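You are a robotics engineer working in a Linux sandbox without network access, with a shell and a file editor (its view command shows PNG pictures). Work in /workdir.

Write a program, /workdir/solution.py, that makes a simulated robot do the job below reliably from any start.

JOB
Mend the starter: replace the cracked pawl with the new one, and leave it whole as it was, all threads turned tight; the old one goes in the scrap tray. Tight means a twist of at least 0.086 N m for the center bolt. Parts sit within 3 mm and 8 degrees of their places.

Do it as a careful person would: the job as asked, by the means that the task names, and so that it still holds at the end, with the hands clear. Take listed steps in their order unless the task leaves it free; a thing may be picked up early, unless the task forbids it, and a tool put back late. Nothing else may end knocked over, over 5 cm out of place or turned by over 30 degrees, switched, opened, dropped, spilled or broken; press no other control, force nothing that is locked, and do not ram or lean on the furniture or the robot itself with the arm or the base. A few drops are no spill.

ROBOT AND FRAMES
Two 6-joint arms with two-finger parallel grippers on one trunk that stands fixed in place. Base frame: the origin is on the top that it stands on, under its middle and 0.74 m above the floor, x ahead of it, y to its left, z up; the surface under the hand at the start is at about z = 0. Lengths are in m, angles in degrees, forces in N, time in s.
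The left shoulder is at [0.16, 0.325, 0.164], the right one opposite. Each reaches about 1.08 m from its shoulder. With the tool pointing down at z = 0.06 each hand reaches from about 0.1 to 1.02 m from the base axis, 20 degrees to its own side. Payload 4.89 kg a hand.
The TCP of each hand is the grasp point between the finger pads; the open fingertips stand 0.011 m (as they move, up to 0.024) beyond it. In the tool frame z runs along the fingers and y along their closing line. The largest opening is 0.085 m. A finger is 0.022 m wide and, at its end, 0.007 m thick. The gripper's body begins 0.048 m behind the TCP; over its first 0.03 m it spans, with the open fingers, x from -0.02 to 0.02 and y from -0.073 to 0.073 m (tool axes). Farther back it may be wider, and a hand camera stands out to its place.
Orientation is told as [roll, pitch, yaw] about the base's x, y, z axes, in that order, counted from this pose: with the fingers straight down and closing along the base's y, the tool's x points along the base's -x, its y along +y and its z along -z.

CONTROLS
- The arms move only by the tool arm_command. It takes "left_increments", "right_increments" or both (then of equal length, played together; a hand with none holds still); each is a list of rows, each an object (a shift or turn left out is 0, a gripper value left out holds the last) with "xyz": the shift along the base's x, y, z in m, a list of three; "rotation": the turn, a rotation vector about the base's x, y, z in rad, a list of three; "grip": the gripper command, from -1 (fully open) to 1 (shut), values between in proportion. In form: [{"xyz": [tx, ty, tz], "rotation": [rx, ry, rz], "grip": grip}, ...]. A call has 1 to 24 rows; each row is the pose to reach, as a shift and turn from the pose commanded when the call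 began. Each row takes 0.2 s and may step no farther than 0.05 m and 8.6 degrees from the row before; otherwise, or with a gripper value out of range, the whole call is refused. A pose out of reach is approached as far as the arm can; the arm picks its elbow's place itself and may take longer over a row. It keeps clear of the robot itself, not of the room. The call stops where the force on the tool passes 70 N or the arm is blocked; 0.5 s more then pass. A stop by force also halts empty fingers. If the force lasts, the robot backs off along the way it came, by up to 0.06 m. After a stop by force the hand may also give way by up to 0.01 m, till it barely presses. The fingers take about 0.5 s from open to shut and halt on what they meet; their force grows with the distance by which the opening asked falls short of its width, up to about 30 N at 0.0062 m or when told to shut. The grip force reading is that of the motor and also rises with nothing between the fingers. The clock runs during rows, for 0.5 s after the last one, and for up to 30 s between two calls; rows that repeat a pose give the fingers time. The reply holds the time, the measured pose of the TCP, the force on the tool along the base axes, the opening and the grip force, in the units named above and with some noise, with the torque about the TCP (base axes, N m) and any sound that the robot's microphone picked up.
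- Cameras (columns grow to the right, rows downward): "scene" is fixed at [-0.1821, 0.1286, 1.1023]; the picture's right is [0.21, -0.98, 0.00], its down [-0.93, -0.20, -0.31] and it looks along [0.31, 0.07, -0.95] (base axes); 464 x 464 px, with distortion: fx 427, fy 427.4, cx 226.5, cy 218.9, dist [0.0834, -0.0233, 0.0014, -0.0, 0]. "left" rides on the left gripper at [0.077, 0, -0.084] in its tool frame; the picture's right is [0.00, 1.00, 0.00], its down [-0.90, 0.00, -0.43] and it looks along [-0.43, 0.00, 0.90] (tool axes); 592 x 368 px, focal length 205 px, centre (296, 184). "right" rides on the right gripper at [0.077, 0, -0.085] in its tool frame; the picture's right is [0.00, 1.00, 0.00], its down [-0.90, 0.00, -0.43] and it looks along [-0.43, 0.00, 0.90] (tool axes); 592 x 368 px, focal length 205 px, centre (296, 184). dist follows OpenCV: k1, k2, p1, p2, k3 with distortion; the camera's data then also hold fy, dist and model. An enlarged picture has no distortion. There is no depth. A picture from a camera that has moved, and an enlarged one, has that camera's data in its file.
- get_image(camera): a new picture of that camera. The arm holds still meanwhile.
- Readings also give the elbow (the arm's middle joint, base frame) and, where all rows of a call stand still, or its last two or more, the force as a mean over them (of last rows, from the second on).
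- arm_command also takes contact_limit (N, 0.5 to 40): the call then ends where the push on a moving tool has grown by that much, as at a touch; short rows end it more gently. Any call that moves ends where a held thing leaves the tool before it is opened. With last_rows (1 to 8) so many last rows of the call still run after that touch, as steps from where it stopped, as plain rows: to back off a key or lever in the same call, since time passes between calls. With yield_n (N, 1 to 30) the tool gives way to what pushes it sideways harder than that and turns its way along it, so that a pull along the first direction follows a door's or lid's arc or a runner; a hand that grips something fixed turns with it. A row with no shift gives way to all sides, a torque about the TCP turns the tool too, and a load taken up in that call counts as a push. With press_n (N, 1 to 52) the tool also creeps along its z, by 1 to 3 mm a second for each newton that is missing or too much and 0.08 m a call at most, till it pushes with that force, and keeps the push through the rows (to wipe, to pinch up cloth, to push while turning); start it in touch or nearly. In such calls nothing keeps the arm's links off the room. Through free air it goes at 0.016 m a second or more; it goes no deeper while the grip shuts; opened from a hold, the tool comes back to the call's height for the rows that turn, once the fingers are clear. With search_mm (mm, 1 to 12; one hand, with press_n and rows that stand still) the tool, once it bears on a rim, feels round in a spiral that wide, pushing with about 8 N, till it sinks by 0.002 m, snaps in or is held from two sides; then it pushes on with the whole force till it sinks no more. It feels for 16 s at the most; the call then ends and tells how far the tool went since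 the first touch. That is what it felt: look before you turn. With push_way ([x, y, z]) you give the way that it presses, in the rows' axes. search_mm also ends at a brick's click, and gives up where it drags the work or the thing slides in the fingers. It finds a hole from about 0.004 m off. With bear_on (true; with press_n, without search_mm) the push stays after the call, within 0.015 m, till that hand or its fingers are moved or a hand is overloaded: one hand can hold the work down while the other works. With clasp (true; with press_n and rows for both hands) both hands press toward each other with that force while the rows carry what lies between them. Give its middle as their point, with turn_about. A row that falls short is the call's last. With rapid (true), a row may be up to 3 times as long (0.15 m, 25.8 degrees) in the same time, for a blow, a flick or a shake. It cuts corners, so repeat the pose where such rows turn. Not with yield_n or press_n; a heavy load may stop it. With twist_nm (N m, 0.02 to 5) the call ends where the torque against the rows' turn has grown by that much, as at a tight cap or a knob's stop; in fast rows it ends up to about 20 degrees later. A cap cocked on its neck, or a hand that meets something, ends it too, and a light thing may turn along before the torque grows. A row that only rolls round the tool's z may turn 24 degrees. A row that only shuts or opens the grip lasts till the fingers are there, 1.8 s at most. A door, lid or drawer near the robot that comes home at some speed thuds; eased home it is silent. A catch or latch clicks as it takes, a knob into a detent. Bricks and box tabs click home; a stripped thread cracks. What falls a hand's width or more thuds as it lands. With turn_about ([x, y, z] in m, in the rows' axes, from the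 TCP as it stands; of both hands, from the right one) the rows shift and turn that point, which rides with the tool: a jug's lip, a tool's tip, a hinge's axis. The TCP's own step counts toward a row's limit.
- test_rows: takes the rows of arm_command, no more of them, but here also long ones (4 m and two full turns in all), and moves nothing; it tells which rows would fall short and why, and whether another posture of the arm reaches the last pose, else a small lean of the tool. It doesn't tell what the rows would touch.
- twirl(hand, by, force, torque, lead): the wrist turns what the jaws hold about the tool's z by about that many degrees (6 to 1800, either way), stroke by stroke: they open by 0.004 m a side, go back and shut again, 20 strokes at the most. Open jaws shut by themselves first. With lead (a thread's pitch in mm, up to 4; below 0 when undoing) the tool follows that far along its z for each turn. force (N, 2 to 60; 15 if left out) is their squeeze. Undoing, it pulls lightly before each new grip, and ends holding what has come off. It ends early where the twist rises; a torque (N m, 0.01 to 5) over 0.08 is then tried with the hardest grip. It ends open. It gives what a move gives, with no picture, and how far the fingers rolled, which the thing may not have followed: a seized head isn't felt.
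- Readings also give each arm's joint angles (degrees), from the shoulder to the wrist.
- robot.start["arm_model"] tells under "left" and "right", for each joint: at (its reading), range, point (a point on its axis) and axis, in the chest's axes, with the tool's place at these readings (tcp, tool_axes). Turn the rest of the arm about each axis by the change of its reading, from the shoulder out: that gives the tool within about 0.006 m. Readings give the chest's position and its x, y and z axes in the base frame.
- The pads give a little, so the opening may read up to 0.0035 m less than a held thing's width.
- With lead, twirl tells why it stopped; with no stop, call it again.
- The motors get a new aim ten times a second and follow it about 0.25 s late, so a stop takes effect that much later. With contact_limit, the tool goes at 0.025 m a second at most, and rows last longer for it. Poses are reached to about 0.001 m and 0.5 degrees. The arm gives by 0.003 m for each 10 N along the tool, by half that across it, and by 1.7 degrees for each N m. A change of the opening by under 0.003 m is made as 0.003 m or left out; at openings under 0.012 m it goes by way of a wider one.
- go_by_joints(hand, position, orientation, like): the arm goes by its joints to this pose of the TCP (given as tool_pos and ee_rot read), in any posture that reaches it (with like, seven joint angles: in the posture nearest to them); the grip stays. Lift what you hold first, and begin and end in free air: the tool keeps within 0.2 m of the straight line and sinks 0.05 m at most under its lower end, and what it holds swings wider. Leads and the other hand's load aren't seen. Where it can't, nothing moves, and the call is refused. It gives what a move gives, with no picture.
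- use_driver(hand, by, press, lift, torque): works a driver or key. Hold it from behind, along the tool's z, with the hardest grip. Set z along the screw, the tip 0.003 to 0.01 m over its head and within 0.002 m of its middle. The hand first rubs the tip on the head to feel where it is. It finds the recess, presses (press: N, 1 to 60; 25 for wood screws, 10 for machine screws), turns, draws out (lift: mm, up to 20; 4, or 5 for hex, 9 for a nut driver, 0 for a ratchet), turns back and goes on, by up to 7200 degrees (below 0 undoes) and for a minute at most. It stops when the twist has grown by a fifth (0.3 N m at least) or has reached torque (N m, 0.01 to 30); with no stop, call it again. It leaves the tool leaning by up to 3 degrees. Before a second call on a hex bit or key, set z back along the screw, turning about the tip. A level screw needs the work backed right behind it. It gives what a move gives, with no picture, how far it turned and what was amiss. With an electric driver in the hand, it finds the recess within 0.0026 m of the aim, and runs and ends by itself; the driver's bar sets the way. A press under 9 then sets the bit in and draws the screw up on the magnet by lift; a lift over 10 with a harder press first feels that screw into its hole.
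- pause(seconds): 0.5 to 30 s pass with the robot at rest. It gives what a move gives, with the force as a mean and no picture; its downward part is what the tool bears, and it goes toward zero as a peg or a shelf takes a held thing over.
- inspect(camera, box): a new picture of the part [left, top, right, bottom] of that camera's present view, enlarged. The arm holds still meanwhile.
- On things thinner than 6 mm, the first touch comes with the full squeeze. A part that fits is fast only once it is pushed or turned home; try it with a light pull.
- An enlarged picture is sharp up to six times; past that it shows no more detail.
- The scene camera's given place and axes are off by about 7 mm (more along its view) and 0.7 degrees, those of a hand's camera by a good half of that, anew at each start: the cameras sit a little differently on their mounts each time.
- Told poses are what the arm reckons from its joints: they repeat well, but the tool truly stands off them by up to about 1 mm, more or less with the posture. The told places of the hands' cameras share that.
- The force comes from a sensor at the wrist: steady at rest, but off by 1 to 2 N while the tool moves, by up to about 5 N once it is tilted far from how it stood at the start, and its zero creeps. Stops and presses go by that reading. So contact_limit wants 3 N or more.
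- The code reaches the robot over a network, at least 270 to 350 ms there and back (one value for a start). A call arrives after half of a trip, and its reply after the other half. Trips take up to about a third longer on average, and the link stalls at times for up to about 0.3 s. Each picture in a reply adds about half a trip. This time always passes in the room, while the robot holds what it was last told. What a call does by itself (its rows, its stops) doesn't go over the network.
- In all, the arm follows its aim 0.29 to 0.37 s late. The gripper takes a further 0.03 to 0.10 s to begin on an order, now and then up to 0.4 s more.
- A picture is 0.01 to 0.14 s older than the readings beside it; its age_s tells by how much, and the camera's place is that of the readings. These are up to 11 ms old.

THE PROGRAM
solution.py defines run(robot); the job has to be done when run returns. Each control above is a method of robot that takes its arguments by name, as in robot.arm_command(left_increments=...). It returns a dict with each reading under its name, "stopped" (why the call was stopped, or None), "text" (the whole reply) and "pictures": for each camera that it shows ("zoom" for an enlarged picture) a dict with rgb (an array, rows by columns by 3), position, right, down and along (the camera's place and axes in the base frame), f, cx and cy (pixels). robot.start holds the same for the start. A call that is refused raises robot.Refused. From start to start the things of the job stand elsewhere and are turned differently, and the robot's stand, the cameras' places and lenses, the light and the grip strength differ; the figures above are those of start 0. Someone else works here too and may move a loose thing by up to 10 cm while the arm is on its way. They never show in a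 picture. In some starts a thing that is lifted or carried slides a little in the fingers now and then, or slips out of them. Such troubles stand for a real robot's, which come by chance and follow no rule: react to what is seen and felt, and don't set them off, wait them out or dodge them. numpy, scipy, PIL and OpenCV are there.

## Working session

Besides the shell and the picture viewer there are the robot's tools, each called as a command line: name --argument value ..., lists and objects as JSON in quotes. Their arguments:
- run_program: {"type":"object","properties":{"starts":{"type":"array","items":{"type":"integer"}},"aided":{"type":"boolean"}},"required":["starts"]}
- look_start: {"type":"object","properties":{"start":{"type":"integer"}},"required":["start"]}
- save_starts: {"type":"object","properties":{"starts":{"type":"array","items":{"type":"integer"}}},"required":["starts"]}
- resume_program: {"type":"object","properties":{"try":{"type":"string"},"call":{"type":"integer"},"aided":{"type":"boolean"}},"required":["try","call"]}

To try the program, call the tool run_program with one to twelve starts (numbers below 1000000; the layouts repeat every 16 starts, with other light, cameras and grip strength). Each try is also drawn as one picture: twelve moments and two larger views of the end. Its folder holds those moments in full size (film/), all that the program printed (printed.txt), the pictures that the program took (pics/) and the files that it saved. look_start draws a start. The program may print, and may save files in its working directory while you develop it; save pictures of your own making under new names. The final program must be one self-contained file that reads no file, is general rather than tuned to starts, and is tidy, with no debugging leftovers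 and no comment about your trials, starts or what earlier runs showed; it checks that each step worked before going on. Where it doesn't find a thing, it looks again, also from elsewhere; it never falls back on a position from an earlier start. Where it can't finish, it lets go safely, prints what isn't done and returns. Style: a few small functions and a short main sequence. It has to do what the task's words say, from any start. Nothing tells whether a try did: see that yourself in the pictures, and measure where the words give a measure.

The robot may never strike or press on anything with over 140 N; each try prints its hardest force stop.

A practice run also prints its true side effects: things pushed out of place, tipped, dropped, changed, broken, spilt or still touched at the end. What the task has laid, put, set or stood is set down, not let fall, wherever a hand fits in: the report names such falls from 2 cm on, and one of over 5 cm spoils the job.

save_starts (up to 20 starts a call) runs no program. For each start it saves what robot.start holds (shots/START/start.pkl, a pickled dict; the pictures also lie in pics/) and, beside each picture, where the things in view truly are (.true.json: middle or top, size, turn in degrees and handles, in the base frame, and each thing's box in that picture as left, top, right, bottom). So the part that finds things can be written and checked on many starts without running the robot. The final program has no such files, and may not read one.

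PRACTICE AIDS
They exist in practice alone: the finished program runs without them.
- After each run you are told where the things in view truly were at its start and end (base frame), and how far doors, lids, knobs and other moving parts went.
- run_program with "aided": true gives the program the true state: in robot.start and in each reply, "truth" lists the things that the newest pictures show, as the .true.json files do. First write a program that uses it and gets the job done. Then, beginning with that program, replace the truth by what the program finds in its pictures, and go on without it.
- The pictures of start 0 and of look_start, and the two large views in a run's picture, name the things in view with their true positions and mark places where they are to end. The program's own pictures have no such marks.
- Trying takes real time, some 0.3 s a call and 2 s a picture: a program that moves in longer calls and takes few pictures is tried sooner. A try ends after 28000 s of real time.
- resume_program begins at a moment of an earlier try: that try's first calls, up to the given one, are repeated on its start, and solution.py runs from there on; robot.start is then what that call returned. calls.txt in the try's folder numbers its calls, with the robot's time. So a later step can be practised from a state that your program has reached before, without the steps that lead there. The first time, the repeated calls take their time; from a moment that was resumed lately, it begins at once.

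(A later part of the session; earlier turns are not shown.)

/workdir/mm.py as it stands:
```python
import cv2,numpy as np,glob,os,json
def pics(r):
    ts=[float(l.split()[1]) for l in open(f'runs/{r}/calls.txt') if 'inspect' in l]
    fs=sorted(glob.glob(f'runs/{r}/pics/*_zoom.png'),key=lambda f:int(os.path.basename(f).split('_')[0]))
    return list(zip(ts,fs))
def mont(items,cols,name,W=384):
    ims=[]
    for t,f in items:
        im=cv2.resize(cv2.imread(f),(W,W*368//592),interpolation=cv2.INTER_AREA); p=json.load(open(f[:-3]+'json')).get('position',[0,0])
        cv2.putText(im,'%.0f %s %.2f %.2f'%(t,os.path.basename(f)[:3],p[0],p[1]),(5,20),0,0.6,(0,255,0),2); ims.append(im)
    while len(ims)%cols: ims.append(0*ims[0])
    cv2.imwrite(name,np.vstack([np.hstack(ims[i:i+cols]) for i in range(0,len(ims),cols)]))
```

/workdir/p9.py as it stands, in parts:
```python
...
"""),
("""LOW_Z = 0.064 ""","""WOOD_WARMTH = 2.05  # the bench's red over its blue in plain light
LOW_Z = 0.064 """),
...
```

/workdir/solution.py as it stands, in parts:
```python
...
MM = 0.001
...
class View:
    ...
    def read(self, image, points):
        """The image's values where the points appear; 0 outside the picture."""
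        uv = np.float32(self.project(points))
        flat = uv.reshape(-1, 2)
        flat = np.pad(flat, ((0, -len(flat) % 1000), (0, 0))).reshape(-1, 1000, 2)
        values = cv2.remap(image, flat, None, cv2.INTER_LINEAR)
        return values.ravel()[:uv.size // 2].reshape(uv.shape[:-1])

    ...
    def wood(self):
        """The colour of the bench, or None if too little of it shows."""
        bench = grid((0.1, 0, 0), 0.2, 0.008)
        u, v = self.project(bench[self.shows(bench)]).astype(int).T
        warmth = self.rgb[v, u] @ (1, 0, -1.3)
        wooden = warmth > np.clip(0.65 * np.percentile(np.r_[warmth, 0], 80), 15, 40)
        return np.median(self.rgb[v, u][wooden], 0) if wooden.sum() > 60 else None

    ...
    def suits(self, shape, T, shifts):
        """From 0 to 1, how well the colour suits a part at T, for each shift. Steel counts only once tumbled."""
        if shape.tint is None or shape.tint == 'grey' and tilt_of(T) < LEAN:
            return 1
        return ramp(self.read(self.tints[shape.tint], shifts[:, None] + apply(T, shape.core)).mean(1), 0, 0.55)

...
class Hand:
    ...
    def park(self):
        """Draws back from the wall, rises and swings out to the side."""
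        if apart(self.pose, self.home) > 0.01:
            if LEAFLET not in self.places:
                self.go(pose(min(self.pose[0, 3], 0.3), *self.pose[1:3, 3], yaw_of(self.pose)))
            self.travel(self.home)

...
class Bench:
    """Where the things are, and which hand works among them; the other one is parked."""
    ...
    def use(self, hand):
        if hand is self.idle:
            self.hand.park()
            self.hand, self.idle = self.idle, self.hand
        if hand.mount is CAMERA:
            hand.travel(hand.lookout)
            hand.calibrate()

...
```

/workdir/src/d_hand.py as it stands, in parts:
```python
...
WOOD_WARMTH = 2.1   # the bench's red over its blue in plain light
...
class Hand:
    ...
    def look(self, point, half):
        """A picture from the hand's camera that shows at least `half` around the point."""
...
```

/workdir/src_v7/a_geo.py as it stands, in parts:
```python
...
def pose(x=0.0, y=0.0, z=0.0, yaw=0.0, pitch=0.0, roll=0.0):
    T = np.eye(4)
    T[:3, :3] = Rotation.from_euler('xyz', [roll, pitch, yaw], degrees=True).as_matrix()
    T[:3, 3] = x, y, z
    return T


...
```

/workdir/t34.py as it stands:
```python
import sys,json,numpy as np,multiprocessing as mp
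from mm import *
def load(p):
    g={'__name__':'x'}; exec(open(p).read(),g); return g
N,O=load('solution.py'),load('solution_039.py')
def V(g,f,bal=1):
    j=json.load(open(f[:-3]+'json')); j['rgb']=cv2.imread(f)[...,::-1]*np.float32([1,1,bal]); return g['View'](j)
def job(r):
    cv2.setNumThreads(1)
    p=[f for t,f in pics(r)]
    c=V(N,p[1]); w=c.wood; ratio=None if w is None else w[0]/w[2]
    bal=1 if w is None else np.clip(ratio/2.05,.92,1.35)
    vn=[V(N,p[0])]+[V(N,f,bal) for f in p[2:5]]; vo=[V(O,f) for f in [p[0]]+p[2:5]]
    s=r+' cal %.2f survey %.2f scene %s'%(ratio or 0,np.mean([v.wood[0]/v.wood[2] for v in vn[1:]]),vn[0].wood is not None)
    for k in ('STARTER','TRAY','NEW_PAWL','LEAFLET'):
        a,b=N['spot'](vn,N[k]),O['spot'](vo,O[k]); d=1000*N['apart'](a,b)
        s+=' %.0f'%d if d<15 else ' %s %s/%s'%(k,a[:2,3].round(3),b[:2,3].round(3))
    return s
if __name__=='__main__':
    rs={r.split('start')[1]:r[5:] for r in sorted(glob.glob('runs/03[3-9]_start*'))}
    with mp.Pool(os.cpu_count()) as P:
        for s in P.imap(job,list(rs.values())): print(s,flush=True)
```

```bash
cd /workdir && sed -n 664,890p solution.py; sed -n 1158,1250p solution.py; cat t35.py | head -40; cat off.py | head -60
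```

```text
PATIENCE = 2000     # after so many seconds no wide search is begun


def lies_flat(thing, T):
    return tilt_of(T) < 3 and thing.foot(T)[2, 3] < 0.003


def sits(part, T, seat):
    return tilt_of(T) < 5 and norm((part.foot(T) - seat)[:3, 3]) < 0.002


class Bench:
    """Where the things are, and which hand works among them; the other one is parked."""

    def __init__(self, robot):
        self.robot, self.places, self.held, self.mishaps = robot, {}, None, 0
        self.hand, self.idle = (Hand(robot, name, self.places) for name in ('left', 'right'))
        self.surveys = []               # the pictures of each look over the whole bench
        self.misses = []                # the grips that failed since a part was last taken

    def use(self, hand):
        if hand is self.idle:
            self.hand.park()
            self.hand, self.idle = self.idle, self.hand
        if hand.mount is CAMERA:
            hand.travel(hand.lookout)
            hand.calibrate()

    def either_hand(self):
        for hand in (self.hand, self.idle):
            self.use(hand)
            yield hand

    def survey(self, things):
        """Looks over the whole bench and notes roughly where these things are."""
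        for hand in sorted((self.hand, self.idle), key=lambda hand: -hand.side * hand.pose[1, 3]):
            hand.park()
        views = [View(self.robot.inspect(camera='scene', box=[0, 0, 464, 464])['pictures']['zoom'])]
        starter = self.places[STARTER] if STARTER in self.places else spot(views, STARTER)
        self.use(self.hand if starter[1, 3] * self.hand.side < 0 else self.idle)
        self.hand.jaws(0)
        for turn in (0, 90, 180):
            self.hand.travel(self.hand.lookout @ pose(yaw=turn * self.hand.side))
            views.append(self.hand.look(self.hand.pose[:3, 3] * (1, 1, 0), 1))
        self.surveys.append(views)
        for thing in things:
            self.note(thing, spot(views, thing) @ pose(yaw=yaw_of(self.places.get(thing, pose()))))

    def strays(self):
        """Where the bench was bare at the first survey and is not at the last, though nothing is known there."""
        spots, patch = grid((0.1, 0, 0), 0.35, 0.004), at(np.vstack([circle(radius, 8) for radius in (2, 5, 8)]), 4)
        first, last = (np.max([view.share('bare', spots, patch) for view in self.surveys[i]], 0) for i in (0, -1))
        change, found = (first - last) * (abs(spots[:, 0] - 0.1) < 0.25), []
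        for thing, T in self.places.items():
            change[thing.distance(T, spots + (0, 0, 0.006)) < 0.004] = 0
        while len(found) < 5 and change.max() > 0.2:
            found.append(pose(*spots[change.argmax()]))
            change[norm(spots - spots[change.argmax()], axis=1) < 0.04] = 0
        return found

    def load(self, thing):
        """The parts that lie on a thing."""
        T, radius = self.places.get(thing), {STARTER: 0.075, TRAY: 0.06, PLATE: 0.012}.get(thing, 0)
        return [part for part, P in self.others(thing)
                if T is not None and part.grips and apart(P, T) < radius and P[2, 3] > T[2, 3] + 0.007]

    def note(self, thing, T):
        for part in self.load(thing):
            self.places[part] = T @ inv(self.places[thing]) @ self.places[part]
        self.places[thing] = T

    def has_missed(self, grip):
        return any(apart(grip, miss) < 0.006 and abs(grip[:3, 1] @ miss[:3, 1]) > 0.8 for miss in self.misses)

    def others(self, thing):
        return [item for item in self.places.items() if item[0] is not thing]

    def accept(self, thing, views, poses, least, *slacks):
        """Notes the pose that fits the pictures, if one does; a later slack has to give a clearly better fit."""
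        fits = [best_fit(views, thing, poses, slack, self.others(thing)) for slack in slacks]
        score, T = fits[np.argmax([score - 0.04 * i for i, (score, _) in enumerate(fits)])]
        if score > least:
            self.note(thing, T)
        return score > least

    def see(self, thing, view=None):
        """Measures where exactly a thing is that should be in view; tells whether it is there."""
        T = self.places[thing]
        view = view or self.hand.look(T[:3, 3], max(thing.radius + 0.012, 0.035))
        turns = {PLATE: [0], WASHER: [0], BOLT: range(-30, 30, 5)}.get(thing, range(-10, 11, 2))
        rests = [pose(yaw=turn) @ pose(*-T[:3, 3]) @ T for turn in turns]
        found = search(view, thing, rests, grid(T[:3, 3], 0.006, MM), MM, self.others(thing))
        return self.accept(thing, [view], [T] + found[:2], 0.75, (MM, MM, 0.2 * MM, 2, 0.3, 0.3))

    def guesses(self, thing, view, centre, half):
        """The likeliest poses of a thing within `half` of the centre, going by one picture."""
        places = grid(centre[:3, 3] * (1, 1, 0), half, 1.5 * MM)
        rests = thing.rests or [pose(yaw=yaw_of(self.places[thing]) + turn) for turn in range(-60, 60, 2)]
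        if thing.grips:
            for base, level in ((TRAY, 0.004), (STARTER, 0.026)):
                gap = base.distance(self.places[base], places + (0, 0, 0.002))
                places = np.vstack([places[gap > 0], places[gap < thing.radius / 2] + (0, 0, level)])
            for other, place in self.others(thing):
                if thing is not PLATE and other not in ON_PLATE:
                    places = places[other.distance(place, places + (0, 0, 0.007)) > 0.002]
        return search(view, thing, rests, places, 1.5 * MM)[:8] if len(places) else []

    def reachable(self, goals, start, widths=(0.085,), part=None, sweep=0):
        """Those poses, the easiest first, that the working hand can get to without meeting a thing."""
        shapes = [fingers_shape(width) for width in widths]
        points = np.vstack([points for fingers in shapes for points in (fingers.points[::3], fingers.corners)])
        balls = np.vstack([np.c_[points, np.full(len(points), MM)], HAND_BALLS[2:], WRIST_BALL])
        free = (T for T in self.hand.ranked(goals, start, sweep)
                if all((other.distance(place, apply(T, balls[:, :3])) > balls[:, 3]).all()
                       for other, place in self.others(part)))
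        return (T for T in itertools.islice(free, 8) if self.hand.route(T, sweep) is not None)

    def stand_over(self, place, away_from):
        """Brings a hand to where it looks down on the place from a new side; tells whether one gets there."""
        stations = [pose(*place[:2, 3]) @ T for T in turned([pose(0.035, 0, 0.125)], 30)]
        stations = [T for T in stations if all(apart(T, former) > 0.04 for former in away_from)] or stations
        for hand in self.either_hand():
            for station in self.reachable(stations, hand.pose):
                hand.jaws(0.085)
                hand.travel(station)
                return True
        return False

    def seek(self, thing, centre, half):
        """Looks for a thing within `half` of the centre: from three sides, unless it is large and lies flat."""
        stations, views = [], []
        if thing in ON_PLATE:
            found = [self.places[PLATE] @ ON_PLATE[thing] @ pose(yaw=yaw) for yaw in range(0, 60, 10)]
        else:
            found = [self.places[thing]]
        while len(views) < 3 and self.stand_over(centre, stations):
            stations.append(self.hand.pose)
            views.append(self.hand.look(centre[:3, 3] * (1, 1, 0), thing.radius + half))
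            likely = self.guesses(thing, views[-1], centre, half)
            found += likely
            if likely and thing not in ON_PLATE and self.accept(thing, views[-1:], likely, 0.88, FLAT):
                if lies_flat(thing, self.places[thing]):
                    return True
        return len(views) > 1 and self.accept(thing, views, found, 0.8, FLAT, LEANING)

    def areas(self, thing):
        """Where to look for a thing, and how widely; the whole round twice, with a new survey between."""
        for _ in range(2):
            believed = self.places.get(thing, self.places.get(PLATE))
            yield believed, 0.05
            if self.hand.reply['clock'] > PATIENCE:
                return
            yield from ((stray, 0.03) for stray in self.strays())
            yield from ((self.places[STARTER], 0.07), (believed, 0.11))
            self.survey([thing] if thing in LOOKS else [])

    def locate(self, thing):
        """Finds a thing and returns its pose."""
        if thing in self.load(STARTER):
            self.locate(STARTER)
            if self.see(thing):
                return self.places[thing]
        for centre, half in self.areas(thing):
            if self.seek(thing, centre, half) and (half < 0.1 or self.seek(thing, self.places[thing], 0.02)):
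                return self.places[thing]
        raise Trouble(f'the {thing.name} is not to be found')

    def free_spots(self, part):
        """Places with bare bench to set the part down, turned anew: near it, towards the bench's middle."""
        spots, T = grid((0.1, 0, 0), 0.3, 0.015), self.places[part]
        patch = at(np.vstack([circle(radius) for radius in range(6, 46, 6)]), 0)
        free = np.max([view.share('bare', spots, patch) for view in self.surveys[-1]], 0) > 0.96
        for stray in self.strays():
            free &= norm(spots - stray[:3, 3], axis=1) > 0.075
        for other, place in self.others(part):
            if other not in self.load(part):
                free &= other.distance(place, spots) > 0.06
        spots = sorted(spots[free], key=lambda spot: norm(spot - (0.18, 0, 0)) + 0.8 * norm(spot - T[:3, 3]))
        return [pose(*spot, yaw_of(T) + turn) for spot in spots[:60:2] for turn in range(45, 316, 30)]


# ---------------------------------------------------------------- handling parts

HOVER = 0.022       # how far above a grip the hand stops to take a close look
PLAY = 0.012        # how much wider than a part the jaws open
SQUEEZE = {PLATE: 0.023}    # a full grip on the plate's hub that cannot close on the washer above it
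BOLT_SPAN = 0.038   # jaws this wide take in a lying bolt whichever way it points
HEAVY = 4.5         # N: more than any part weighs, less than the starter
TIP = 58            # a part that lies on its side falls onto its face when set down at this slant
SLANTED = pose(yaw=90) @ pose(0.0035, 0, 0.0062, pitch=-35) @ pose(z=0.024)     # a grip that rights a lying bolt


def ways_to_move(bench, part, spots, tip, anyhow):
    """The working hand's poses for taking the part and for setting it on one of the spots, with its width."""
    T, foot = bench.places[part], part.foot(bench.places[part])
    proper, askew = ([foot @ grip for grip in grips] for grips in (part.grips, turned(part.grips[:1], 15)))
    lying_bolt = part is BOLT and LEAN < tilt_of(T) < 140
    if lying_bolt and tip:
        proper = [foot @ SLANTED]
    elif tilt_of(T) > LEAN:
        proper = [S for S in proper if abs(S[:3, 1] @ T[:3, 2]) < 0.25 and (not tip or S[:3, 0] @ T[:3, 2] < 0.3)]
    elif part is BOLT:
        proper = [S @ pose(z=0.019) for S in proper]       # a standing bolt is taken by its head
    grips, width = askew if anyhow else proper, BOLT_SPAN if anyhow and part is BOLT else part.width
    untried, widths = [S for S in grips if not bench.has_missed(S)], [width + PLAY, width]
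    grips = untried if untried or part is BOLT else grips
    if lying_bolt and not tip:          # it is laid near the plate in such a way that it can be righted next
        slanted = bench.reachable([spot @ SLANTED for spot in spots], bench.places[PLATE], widths, part)
        spots = [S @ inv(SLANTED) for S in slanted] or spots
    for start in bench.reachable(grips, bench.hand.pose, widths + [0.025, 0.01] * anyhow, part):
        grip = inv(foot) @ start
        if tip:
            grip = upright(grip) @ pose(pitch=TIP)
            corners = apply(grip @ inv(start) @ T, part.corners)
            lowest = corners[corners[:, 2] < corners[:, 2].min() + 0.0025]
            grip = pose(*-lowest[:, :2].mean(0), 0.003 - lowest[:, 2].min()) @ grip
        for end in itertools.islice(bench.reachable([spot @ grip for spot in spots], start, widths, part), 1):
            yield start, end, width


def plan(bench, part, spots, tip=False, anyhow=False):
    """The roomier of the first two ways in which a hand can move the part to one of the spots, or None."""
    for hand in bench.either_hand():
        ways = list(itertools.islice(ways_to_move(bench, part, spots, tip, anyhow), 2))
        if ways:
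            return min(ways, key=lambda way: round(sum(hand.crowding(hand.config(T)) for T in way[:2])))

    raise Trouble('the bolt does not come out')


def find_pawls(bench):
    """tell the cracked pawl from the sound one, which is the whiter"""
    starter = bench.locate(STARTER)
    view = bench.hand.look(starter[:3, 3], 0.06)
    toes = np.array([apply(starter @ seat, np.array([0.017, 0.001, 0.012])) for seat in turned([PAWL_SEAT], 60)])
    turn = 60 * view.read(cv2.blur(view.rgb[..., 2], (7, 7)), toes).argmax()
    half = turn % 120 * 3           # the three ears look alike: it is the pawls that tell the starter's turn
    starter = bench.places[STARTER] = starter @ pose(yaw=turn - half)
    bench.seats = {NEW_PAWL: pose(yaw=half + 180) @ PAWL_SEAT, GOOD_PAWL: pose(yaw=half) @ PAWL_SEAT}
    for pawl, seat in zip((OLD_PAWL, GOOD_PAWL), bench.seats.values()):
        bench.places[pawl] = starter @ seat @ pawl.rests[0]


def lift_plate(bench):
    """set the friction plate aside with its washer and bolt"""
    try:
        bring(bench, PLATE, None, [], lambda T: lies_flat(PLATE, T))
    except Stuck:
        if sits(PLATE, bench.places[PLATE], bench.places[STARTER] @ PLATE_SEAT):
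            undo_bolt(bench)
            if OLD_PAWL in bench.load(STARTER):         # a binding bolt may have spun the starter
                find_pawls(bench)
        raise
    missing = missing_from_plate(bench)
    if missing and straighten_stack(bench):
        missing = missing_from_plate(bench)
    if len(missing) == 2:
        bring(bench, BOLT, None, [], lambda T: apart(T, bench.places[PLATE]) > 0.03)
    for part in missing:
        bring(bench, part, PLATE, turned([pose(z=0.012)], 15), lambda T: in_stack(bench, part))


def scrap_old_pawl(bench):
    """put the cracked pawl in the scrap tray"""
    seats = [pose(x, y, 0.004, yaw) for x in (-0.025, 0, 0.025) for y in (-0.018, 0, 0.018)
             for yaw in range(0, 360, 30)]
    bring(bench, OLD_PAWL, TRAY, seats, lambda T: OLD_PAWL in bench.load(TRAY) and T[2, 3] < 0.02)


def seat_pawls(bench):
    """set the new pawl on its pin"""
    for pawl, seat in bench.seats.items():
        bring(bench, pawl, STARTER, [seat], lambda T: sits(pawl, T, bench.places[STARTER] @ seat))


def refit_plate(bench):
    """put the friction plate, washer and bolt back"""
    if bench.mishaps:
        lift_plate(bench)
        seat_pawls(bench)
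    bring(bench, PLATE, STARTER, turned([PLATE_SEAT], 30),
          lambda T: sits(PLATE, T, bench.places[STARTER] @ PLATE_SEAT))
    if missing_from_plate(bench):
        raise Trouble('the stack came apart')


def tighten_bolt(bench):
    """tighten the center bolt"""
    for _ in range(10):
        proud = touch_bolt(bench, -180) - bench.flush
        if proud > 0.9 * MM:
            twirl(bench.hand, min(proud / MM - 0.4, 3))
        elif press_turn(bench.hand, -150) < 30:
            return
    raise Trouble('the bolt does not get tight')


STEPS = [size_up, slacken_bolt, undo_bolt, find_pawls, lift_plate, scrap_old_pawl, seat_pawls, refit_plate,
         tighten_bolt]


def attempt(bench, step, tries=6):
    """Does a step, again after a mishap; tells whether it is done."""
    for _ in range(tries):
        try:
            step(bench)
            return True
        except (Trouble, bench.robot.Refused) as trouble:
            print(f'While trying to {step.__doc__}: {trouble}.')
            with contextlib.suppress(Trouble, bench.robot.Refused):
                let_go(bench)
    return False


def run(robot):
    bench = Bench(robot)
    left = list(itertools.dropwhile(lambda step: attempt(bench, step), STEPS))
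    with contextlib.suppress(Trouble, robot.Refused):
        bench.hand.park()
    print('Not done: ' + '; '.join(step.__doc__ for step in left) + '.' if left else 'The starter is mended.')
from t34 import *
import types
g=N; pose=g['pose']; MM=.001
for bal in (1,1.33):
    v=V(N,'runs/039_start81/pics/615_zoom.png',bal); P=g['NEW_PAWL']
    f=g['search'](v,P,P.rests,g['grid']((0,-.098,0),.008,MM),MM); print(bal,g['best_fit']([v],P,f[:3],(MM,MM,.001,2,.3,.3))[0].round(2))
    v=V(N,'runs/039_start81/pics/594_zoom.png',bal); print({k:np.round([m[200,375],m[190,350],m[20,20]],2) for k,m in v.tints.items()})
# look() and calibrate() with a stand-in robot
j=json.load(open('runs/039_start81/pics/019_zoom.json')) if os.path.exists('runs/039_start81/pics/019_zoom.json') else None
f=pics('039_start81')[1][1]; j=json.load(open(f[:-3]+'json')); j['rgb']=cv2.imread(f)[...,::-1].copy()
for name,s in (('left',1),('right',-1)):
    rep={f'{n}_{k}':v for n in('left','right') for k,v in dict(gripper_width=.07,force=[0,0,0],tool_pos=[.22,0,.33],ee_rot=[0,0,90*s]).items()}|{'stopped':None,'pictures':{'zoom':j}}
    R=types.SimpleNamespace(start=rep,pause=lambda **k:rep,inspect=lambda **k:rep,arm_command=lambda **k:rep)
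    h=g['Hand'](R,name,{})
    try: h.calibrate(); print(name,h.balance,h.look(np.zeros(3),1).rgb.dtype, len(h.ranked([pose(-.1,-.2,.1,y) for y in range(0,360,90)],h.pose)),len(h.ranked([],h.pose)))
    except g['Trouble'] as e: print(name,e)
from dev import *
exec(open('/workdir/src/e_job.py').read())
NAMES={STARTER:'recoil starter',TRAY:'scrap tray',PLATE:'friction plate',OLD_PAWL:'cracked pawl',NEW_PAWL:'new pawl',GOOD_PAWL:'starter pawl',BOLT:'center bolt',WASHER:'spacer washer'}
class FH:
    def __init__(s,v): s.v=v
    def look(s,*a): return s.v
def fake(run,n):
    v,d=lv(run,n); b=Bench.__new__(Bench); b.places=dict(d['others']); b.places[SHAPES[d['shape']]]=d['T']; b.hand=FH(v); b.mishaps=[]
    return b,v,d
def tru(d,s):
    t=d['truth'].get(NAMES[s]); return t and (np.round(np.array(t['centre'])*1000).tolist(),t['yaw'],t['tilt'])
_bf=best_fit; LAST=[]
def best_fit(*a):
    r=_bf(*a); LAST.append(round(float(r[0]),2)); return r
def snap(k,run='030',tag='0'):
    d=pickle.load(open(f'/workdir/runs/{run}_start{k}/snap_{tag}.pkl','rb')); vs=[]
    for e in d['views']:
        v=View.__new__(View); v.rgb=np.float32(cv2.imdecode(e['rgb'],1)); v.camera=e['camera']; v.eye=v.camera[:3,3]; v.matrix=e['matrix']; v.focus=e['focus']
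        v.screens=[(fingers_shape(w),T) for w,T in e['screens']]; v.half=e['half']; vs.append(v)
    d['places']={SHAPES[n]:T for n,T in d['places'].items()}
    return vs,d
def crop(im,v,p,z,h=0.028,size=200):
    u,w=(v.project(np.array(p))+.5)*z; r=h*v.scale(np.array(p))*z
    M=np.float32([[size/2/r,0,size/2-u*size/2/r],[0,size/2/r,size/2-w*size/2/r]]); return cv2.warpAffine(im,M,(size,size),flags=cv2.INTER_CUBIC)
KS=[33,48,50,51,52,53,55,56,57,59,61,62]
```

```bash
cd /workdir && cat t34.py | head -20; sed -n 633,662p solution.py; cat > t36.py <<'E'
import json,cv2,numpy as np
g={}; exec(open('solution.py').read(),g); pose=g['pose']; MM=.001
def V(f,bal=(1,1,1)):
    j=json.load(open(f[:-3]+'json')); j['rgb']=cv2.imread(f)[...,::-1]*np.float32(bal); return g['View'](j)
v=V('runs/040_start92/pics/019_zoom.png'); print('wood',v.wood, v.wood[0]/v.wood[2])
P=g['OLD_PAWL']
for n in (192,199,207,214,222,229):
    v=V(f'runs/040_start92/pics/{n}_zoom.png')
    f=g['search'](v,P,P.rests,g['grid']((.187,-.143,.026),.012,1.5*MM),1.5*MM)
    s,T=g['best_fit']([v],P,f[:4],g['FLAT'])
    print(n,round(s,2),T[:3,3].round(4),round(g['yaw_of'](T)),round(g['tilt_of'](T)),v.suits(P,T,np.zeros((1,3))))
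E
python3 t36.py; grep -n "^FLAT\|^LEAN" solution.py
```

```text
import sys,json,numpy as np,multiprocessing as mp
from mm import *
def load(p):
    g={'__name__':'x'}; exec(open(p).read(),g); return g
N,O=load('solution.py'),load('solution_039.py')
def V(g,f,bal=1):
    j=json.load(open(f[:-3]+'json')); j['rgb']=cv2.imread(f)[...,::-1]*np.float32([1,1,bal]); return g['View'](j)
def job(r):
    cv2.setNumThreads(1)
    p=[f for t,f in pics(r)]
    c=V(N,p[1]); w=c.wood; ratio=None if w is None else w[0]/w[2]
    bal=1 if w is None else np.clip(ratio/2.05,.92,1.35)
    vn=[V(N,p[0])]+[V(N,f,bal) for f in p[2:5]]; vo=[V(O,f) for f in [p[0]]+p[2:5]]
    s=r+' cal %.2f survey %.2f scene %s'%(ratio or 0,np.mean([v.wood[0]/v.wood[2] for v in vn[1:]]),vn[0].wood is not None)
    for k in ('STARTER','TRAY','NEW_PAWL','LEAFLET'):
        a,b=N['spot'](vn,N[k]),O['spot'](vo,O[k]); d=1000*N['apart'](a,b)
        s+=' %.0f'%d if d<15 else ' %s %s/%s'%(k,a[:2,3].round(3),b[:2,3].round(3))
    return s
if __name__=='__main__':
    rs={r.split('start')[1]:r[5:] for r in sorted(glob.glob('runs/03[3-9]_start*'))}
    def look(self, point, half):
        """A picture from the hand's camera that shows at least `half` around the point."""
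        self.note(self.robot.pause(seconds=0.5))
        x, y, z = apply(inv(self.pose @ self.mount), point)
        h = np.clip(204.7 * half / z, 31, 184)
        w = h * 592 / 368
        u, v = np.clip(296 + 204.7 * x / z, w, 592 - w), np.clip(184 + 204.7 * y / z, h, 368 - h)
        reply = self.robot.inspect(camera=self.name, box=[float(k) for k in (u - w, v - h, u + w, v + h)])
        picture = dict(reply['pictures']['zoom'], rgb=reply['pictures']['zoom']['rgb'] * np.float32(self.balance))
        return View(picture, self.pose @ self.mount, [(fingers_shape(self.width), self.pose)])

    def calibrate(self):
        """Measures how the camera sits on its mount, and its colour cast, from a picture of fingers and bench."""
        for width in (0.07, 0.06, 0.08):
            fingers = fingers_shape(self.jaws(width))
            view = self.look(self.pose[:3, 3], 0.038)
            view.screens, rests = [], [pose(z=z * MM, yaw=yaw_of(self.pose)) for z in range(-12, 13)]
            found = search(view, fingers, rests, grid(self.pose[:3, 3], 0.011, 0.7 * MM), 0.7 * MM)
            score, T = best_fit([view], fingers, found[:3], (MM, MM, MM, 0.4, 0.4, 0.4))
            if score > 0.85:
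                self.mount = inv(T) @ view.camera
                if view.wood is not None:
                    self.balance = (1, 1, np.clip(view.wood[0] / view.wood[2] / WOOD_WARMTH, 0.92, 1.35))
                return
        raise Trouble('the camera does not show the fingers')


# ---------------------------------------------------------------- finding things

FLAT = (1.5 * MM, 1.5 * MM, 0.2 * MM, 4, 0.3, 0.3)      # how far a first guess may be off
wood [152. 128.  47.] 3.2340426
192 0.85 [ 0.1826 -0.142   0.0322] 75 0 [1.]
199 0.85 [ 0.1815 -0.1424  0.0322] 76 0 [1.]
207 0.9 [ 0.1884 -0.1366  0.0322] 76 0 [1.]
214 0.82 [ 0.1948 -0.1436  0.0322] 76 0 [1.]
222 0.86 [ 0.1953 -0.1403  0.0321] 76 0 [1.]
229 0.89 [ 0.1861 -0.1371  0.0321] 77 0 [1.]
18:LEAN = 40           # tilted by more degrees than this, a part has tumbled
662:FLAT = (1.5 * MM, 1.5 * MM, 0.2 * MM, 4, 0.3, 0.3)      # how far a first guess may be off
663:LEANING = (3 * MM, 3 * MM, 5 * MM, 8, 10, 10)
```

```bash
cd /workdir && cat >> t36.py <<'E'
print('with blue gain 1.35')
for n in (192,199,207,214,222,229):
    v=V(f'runs/040_start92/pics/{n}_zoom.png',(1,1,1.35))
    f=g['search'](v,P,P.rests,g['grid']((.187,-.143,.026),.012,1.5*MM),1.5*MM)
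    s,T=g['best_fit']([v],P,f[:4],g['FLAT'])
    print(n,round(s,2),T[:3,3].round(4),round(g['yaw_of'](T)),round(g['tilt_of'](T)),v.suits(P,T,np.zeros((1,3))))
from mm import *
for k in range(92,104):
    p=[f for t,f in pics(f'040_start{k}')]
    r=lambda f:(lambda w:None if w is None else round(float(w[0]/w[2]),2))(V(f).wood)
    print(k,[r(f) for f in p[1:5]])
mont(pics('040_start92')[:6],3,'m92b.png')
E
python3 t36.py
```

```text
wood [152. 128.  47.] 3.2340426
192 0.85 [ 0.1826 -0.142   0.0322] 75 0 [1.]
199 0.85 [ 0.1815 -0.1424  0.0322] 76 0 [1.]
207 0.9 [ 0.1884 -0.1366  0.0322] 76 0 [1.]
214 0.82 [ 0.1948 -0.1436  0.0322] 76 0 [1.]
222 0.86 [ 0.1953 -0.1403  0.0321] 76 0 [1.]
229 0.89 [ 0.1861 -0.1371  0.0321] 77 0 [1.]
with blue gain 1.35
192 0.4 [ 0.1751 -0.1448  0.0308] -101 90 [0.7299776]
199 0.27 [ 0.1756 -0.1536  0.032 ] -103 0 [0.58247447]
207 0.56 [ 0.1767 -0.1397  0.032 ] 72 180 [1.]
214 0.22 [ 0.1874 -0.1488  0.032 ] -74 180 [0.5540434]
222 0.55 [ 0.1871 -0.1371  0.0348] 69 90 [1.]
229 0.64 [ 0.1798 -0.1353  0.0348] -113 90 [1.]
92 [3.23, 1.8, 1.82, 1.76]
93 [2.08, 1.98, 1.99, 1.95]
94 [2.08, 2.05, 2.04, 2.05]
95 [2.09, 1.97, 1.98, 1.95]
96 [2.19, 2.0, 1.96, 1.96]
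97 [2.11, 1.99, 1.99, 1.96]
98 [2.03, 2.01, 1.96, 2.01]
99 [2.69, 2.55, 2.57, 2.54]
100 [2.16, 2.09, 2.03, 2.06]
101 [1.99, 1.87, 1.85, 1.84]
102 [2.34, 2.2, 2.19, 2.18]
103 [2.41, 2.26, 2.22, 2.23]
```

View /workdir/m92b.png

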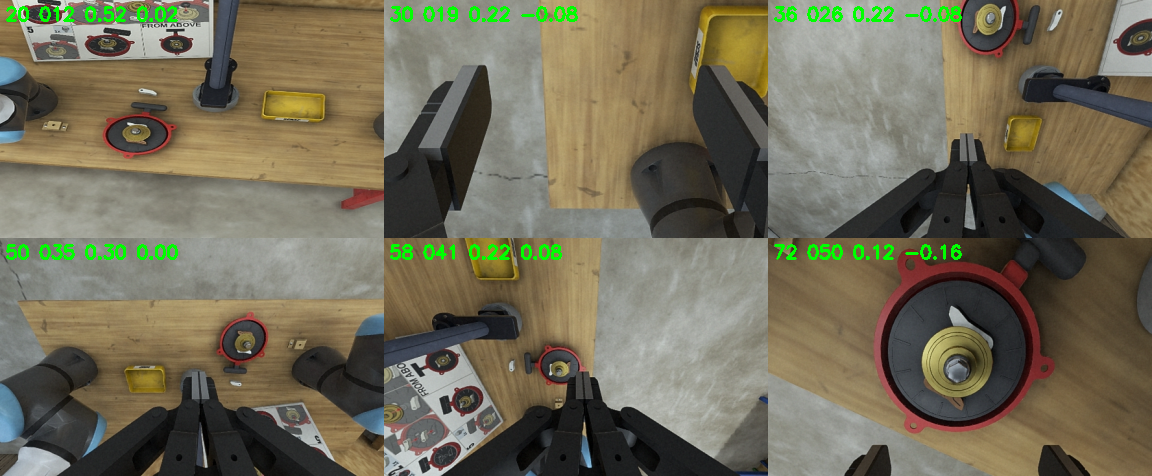

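```bash
cd /workdir && cp -r src src_v7_keep 2>/dev/null; grep -n "WOOD_WARMTH\|view.wood is not None" src/*.py; cat mk.sh; python3 - <<'E'
import glob,os,collections,time
b=collections.defaultdict(list)
for r in glob.glob('runs/*_start*'):
    try:
        l=open(r+'/calls.txt').read().split('\n')[-2].split()
        b[r[5:8]].append((float(l[1]),os.path.getmtime(r+'/calls.txt'),os.path.getmtime(r+'/solution.py')))
    except Exception as e: pass
prev=None
for k in sorted(b):
    v=b[k]; end=max(x[1] for x in v); st=min(x[2] for x in v)
    print(k,len(v),'max sim',max(x[0] for x in v),'sum',round(sum(x[0] for x in v)),'end',time.strftime('%d %H:%M',time.gmtime(end)),'since sol',round((end-st)/60),'since prev',prev and round((end-prev)/60)); prev=end
E
```

```text
src/d_hand.py:4:WOOD_WARMTH = 2.1   # the bench's red over its blue in plain light
src/d_hand.py:220:                if view.wood is not None:
src/d_hand.py:221:                    self.balance = (1, 1, np.clip(view.wood[0] / view.wood[2] / WOOD_WARMTH, 0.92, 1.35))
cd /workdir; cat src/a_geo.py src/b_shapes.py src/c_vision.py src/d_hand.py "$@" > solution.py; python -c "import ast;ast.parse(open('solution.py').read())"
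002 1 max sim 7.8 sum 8 end 01 00:00 since sol -29973552 since prev None
003 1 max sim 23.2 sum 23 end 01 00:00 since sol -29973555 since prev 0.0
004 1 max sim 243.4 sum 243 end 01 00:00 since sol -29973557 since prev 0.0
005 1 max sim 265.6 sum 266 end 01 00:00 since sol -29973576 since prev 0.0
007 1 max sim 295.3 sum 295 end 01 00:00 since sol -29973606 since prev 0.0
008 12 max sim 208.0 sum 2426 end 01 00:00 since sol -29973621 since prev 0.0
009 1 max sim 294.6 sum 295 end 01 00:00 since sol -29973632 since prev 0.0
010 1 max sim 493.0 sum 493 end 01 00:00 since sol -29973639 since prev 0.0
011 1 max sim 535.6 sum 536 end 01 00:00 since sol -29973658 since prev 0.0
012 1 max sim 213.4 sum 213 end 01 00:00 since sol -29973678 since prev 0.0
013 1 max sim 75.3 sum 75 end 01 00:00 since sol -29973702 since prev 0.0
014 1 max sim 287.4 sum 287 end 01 00:00 since sol -29973711 since prev 0.0
015 1 max sim 48.3 sum 48 end 01 00:00 since sol -29973742 since prev 0.0
016 4 max sim 21.0 sum 79 end 01 00:00 since sol -29973762 since prev 0.0
017 1 max sim 19.0 sum 19 end 01 00:00 since sol -29973764 since prev 0.0
018 4 max sim 105.7 sum 411 end 01 00:00 since sol -29973766 since prev 0.0
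019 8 max sim 51.8 sum 392 end 01 00:00 since sol -29973784 since prev 0.0
020 2 max sim 1120.9 sum 1757 end 01 00:00 since sol -29973791 since prev 0.0
021 1 max sim 111.2 sum 111 end 01 00:00 since sol -29973866 since prev 0.0
022 1 max sim 160.5 sum 160 end 01 00:00 since sol -29973871 since prev 0.0
023 1 max sim 534.2 sum 534 end 01 00:00 since sol -29973877 since prev 0.0
024 1 max sim 593.3 sum 593 end 01 00:00 since sol -29973908 since prev 0.0
025 2 max sim 886.2 sum 1562 end 01 00:00 since sol -29973919 since prev 0.0
026 8 max sim 370.5 sum 2358 end 01 00:00 since sol -29973978 since prev 0.0
027 2 max sim 249.4 sum 433 end 01 00:00 since sol -29973994 since prev 0.0
028 12 max sim 1829.4 sum 11141 end 01 00:00 since sol -29974006 since prev 0.0
029 3 max sim 384.7 sum 974 end 01 00:00 since sol -29974123 since prev 0.0
030 12 max sim 906.6 sum 6660 end 01 00:00 since sol -29974157 since prev 0.0
031 12 max sim 3384.0 sum 15692 end 01 00:00 since sol -29974267 since prev 0.0
032 1 max sim 98.5 sum 98 end 01 00:00 since sol -29974482 since prev 0.0
033 12 max sim 5371.7 sum 19138 end 01 00:00 since sol -29974489 since prev 0.0
034 10 max sim 1026.6 sum 9450 end 01 00:00 since sol -29974748 since prev 0.0
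035 12 max sim 1740.1 sum 12266 end 01 00:00 since sol -29974907 since prev 0.0
036 12 max sim 2305.9 sum 22991 end 01 00:00 since sol -29975002 since prev 0.0
037 12 max sim 2302.5 sum 15460 end 01 00:00 since sol -29975155 since prev 0.0
038 12 max sim 1506.1 sum 14948 end 01 00:00 since sol -29975278 since prev 0.0
039 12 max sim 1449.3 sum 12631 end 01 00:00 since sol -29975380 since prev 0.0
040 12 max sim 2495.3 sum 13795 end 01 00:00 since sol -29975495 since prev 0.0
```

```bash
cd /workdir && python3 - <<'E'
s=open('src/d_hand.py').read()
a="""                if view.wood is not None:
                    self.balance = (1, 1, np.clip(view.wood[0] / view.wood[2] / WOOD_WARMTH, 0.92, 1.35))
"""
b="""                wood = self.look(self.pose[:3, 3] * (1, 1, 0), 1).wood
                if wood is not None:
                    self.balance = (1, 1, np.clip(wood[0] / wood[2] / WOOD_WARMTH, 0.92, 1.35))
"""
assert a in s
s=s.replace(a,b).replace("WOOD_WARMTH = 2.1 ","WOOD_WARMTH = 2.0 ")
c='"""Measures how the camera sits on its mount, and its colour cast, from a picture of fingers and bench."""'
assert c in s
s=s.replace(c,'"""Measures how the camera sits on its mount, by the fingers, and its colour cast, by the whole bench."""')
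open('d_hand_new.py','w').write(s)
E
cat src/a_geo.py src/b_shapes.py src/c_vision.py d_hand_new.py src/e_job.py > solution_041.py; diff solution_040.py solution_041.py
cat > t37.py <<'E'
import json,cv2,numpy as np,glob
from mm import *
g={}; exec(open('solution_041.py').read(),g); pose=g['pose']; MM=.001
def V(f,bal=1):
    j=json.load(open(f[:-3]+'json')); j['rgb']=cv2.imread(f)[...,::-1]*np.float32([1,1,bal]); return g['View'](j)
rs={r.split('start')[1]:r[5:] for r in sorted(glob.glob('runs/03[3-9]_start*')+glob.glob('runs/040_start*'))}
d=[]
for k,r in sorted(rs.items(),key=lambda x:int(x[0])):
    p=[f for t,f in pics(r)]
    w=[V(f).wood for f in p[1:3]]
    old,new=(1 if x is None else float(np.clip(x[0]/x[2]/c,.92,1.35)) for x,c in zip(w,(2.1,2.0)))
    d.append(new-old)
    if abs(new-old)>.045 or any(x is None for x in w): print(r,int(k)%16,'old %.2f new %.2f'%(old,new),[x is None for x in w])
d=np.array(d); print(len(d),'median diff',np.median(d).round(3),'within .045:',(abs(d)<=.045).sum())
P=g['OLD_PAWL']
for n in (192,199,207,214,222,229):
    v=V(f'runs/040_start92/pics/{n}_zoom.png',.92)
    f=g['search'](v,P,P.rests,g['grid']((.187,-.143,.026),.012,1.5*MM),1.5*MM)
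    s,T=g['best_fit']([v],P,f[:4],g['FLAT']); print('old pawl',n,round(s,2),round(g['yaw_of'](T)),round(g['tilt_of'](T)))
P=g['GOOD_PAWL']
for n in (190,222,229,238):
    v=V(f'runs/040_start92/pics/{n}_zoom.png',.92)
    f=g['search'](v,P,P.rests,g['grid']((.137,-.143,.026),.02,1.5*MM),1.5*MM)
    s,T=g['best_fit']([v],P,f[:4],g['FLAT']); print('sound pawl',n,round(s,2),round(g['yaw_of'](T)),round(g['tilt_of'](T)))
E
python3 t37.py
```

```text
438c438
< WOOD_WARMTH = 2.1   # the bench's red over its blue in plain light
---
> WOOD_WARMTH = 2.0   # the bench's red over its blue in plain light
645c645
<         """Measures how the camera sits on its mount, and its colour cast, from a picture of fingers and bench."""
---
>         """Measures how the camera sits on its mount, by the fingers, and its colour cast, by the whole bench."""
654,655c654,656
<                 if view.wood is not None:
<                     self.balance = (1, 1, np.clip(view.wood[0] / view.wood[2] / WOOD_WARMTH, 0.92, 1.35))
---
>                 wood = self.look(self.pose[:3, 3] * (1, 1, 0), 1).wood
>                 if wood is not None:
>                     self.balance = (1, 1, np.clip(wood[0] / wood[2] / WOOD_WARMTH, 0.92, 1.35))
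035_start66 2 old 0.98 new 1.03 [False, False]
035_start70 6 old 1.02 new 1.06 [False, False]
040_start92 12 old 1.35 new 0.92 [False, False]
64 median diff 0.007 within .045: 61
old pawl 192 0.85 75 0
old pawl 199 0.84 76 0
old pawl 207 0.9 76 0
old pawl 214 0.84 76 0
old pawl 222 0.88 75 0
old pawl 229 0.88 77 0
sound pawl 190 0.86 -105 0
sound pawl 222 0.84 -104 0
sound pawl 229 0.79 -105 0
sound pawl 238 0.81 -103 0
```

```bash
cd /workdir && cp solution_041.py solution.py && cat >> solution.py <<'E'


def run(robot):
    bench = Bench(robot)
    for hand in sorted((bench.hand, bench.idle), key=lambda hand: -hand.side * hand.pose[1, 3]):
        hand.park()
    bench.use(bench.idle)
    print('calibration check only:', bench.hand.name, bench.hand.balance)
E
```

```text
(no output)
```

resume_program --try "040_start92" --call 1 --aided true

```text
start 92: the program ran to its end; ended at 32 s after 17 calls; force stops 0; side effects: none; picture: runs/041_start92/film.png
truly, at the start (base frame, m): recoil starter middle [0.144, -0.146, 0.027], turned 86.0 degrees; new pawl middle [-0.009, -0.152, 0.006], turned 81.0 degrees; starter pawl middle [0.134, -0.151, 0.032], turned -94.0 degrees; friction plate middle [0.16, -0.147, 0.044], turned 86.0 degrees; spacer washer middle [0.16, -0.147, 0.054], turned 86.0 degrees; center bolt middle [0.16, -0.147, 0.053], turned 86.0 degrees; cracked pawl middle [0.187, -0.143, 0.032], turned 86.0 degrees; scrap top [0.015, 0.17, 0.004], turned 90.0 degrees
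truly, at the end (base frame, m): recoil starter middle [0.144, -0.146, 0.027], turned 86.0 degrees; new pawl middle [-0.009, -0.152, 0.006], turned 81.0 degrees; starter pawl middle [0.134, -0.151, 0.032], turned -94.0 degrees; friction plate middle [0.16, -0.147, 0.044], turned 86.0 degrees; spacer washer middle [0.16, -0.147, 0.054], turned 86.0 degrees; center bolt middle [0.16, -0.147, 0.053], turned 86.0 degrees; cracked pawl middle [0.187, -0.143, 0.032], turned 86.0 degrees; scrap top [0.015, 0.17, 0.004], turned 90.0 degrees; scrap tray middle [0.015, 0.17, 0.015], turned 90.0 degrees
calibration check only: right (1, 1, np.float32(0.9672131))
```

```bash
cd /workdir && cp d_hand_new.py src/d_hand.py && sh mk.sh src/e_job.py && cmp solution.py solution_041.py && echo "full program in place" && tail -8 solution.py
```

```text
full program in place


def run(robot):
    bench = Bench(robot)
    left = list(itertools.dropwhile(lambda step: attempt(bench, step), STEPS))
    with contextlib.suppress(Trouble, robot.Refused):
        bench.hand.park()
    print('Not done: ' + '; '.join(step.__doc__ for step in left) + '.' if left else 'The starter is mended.')
```

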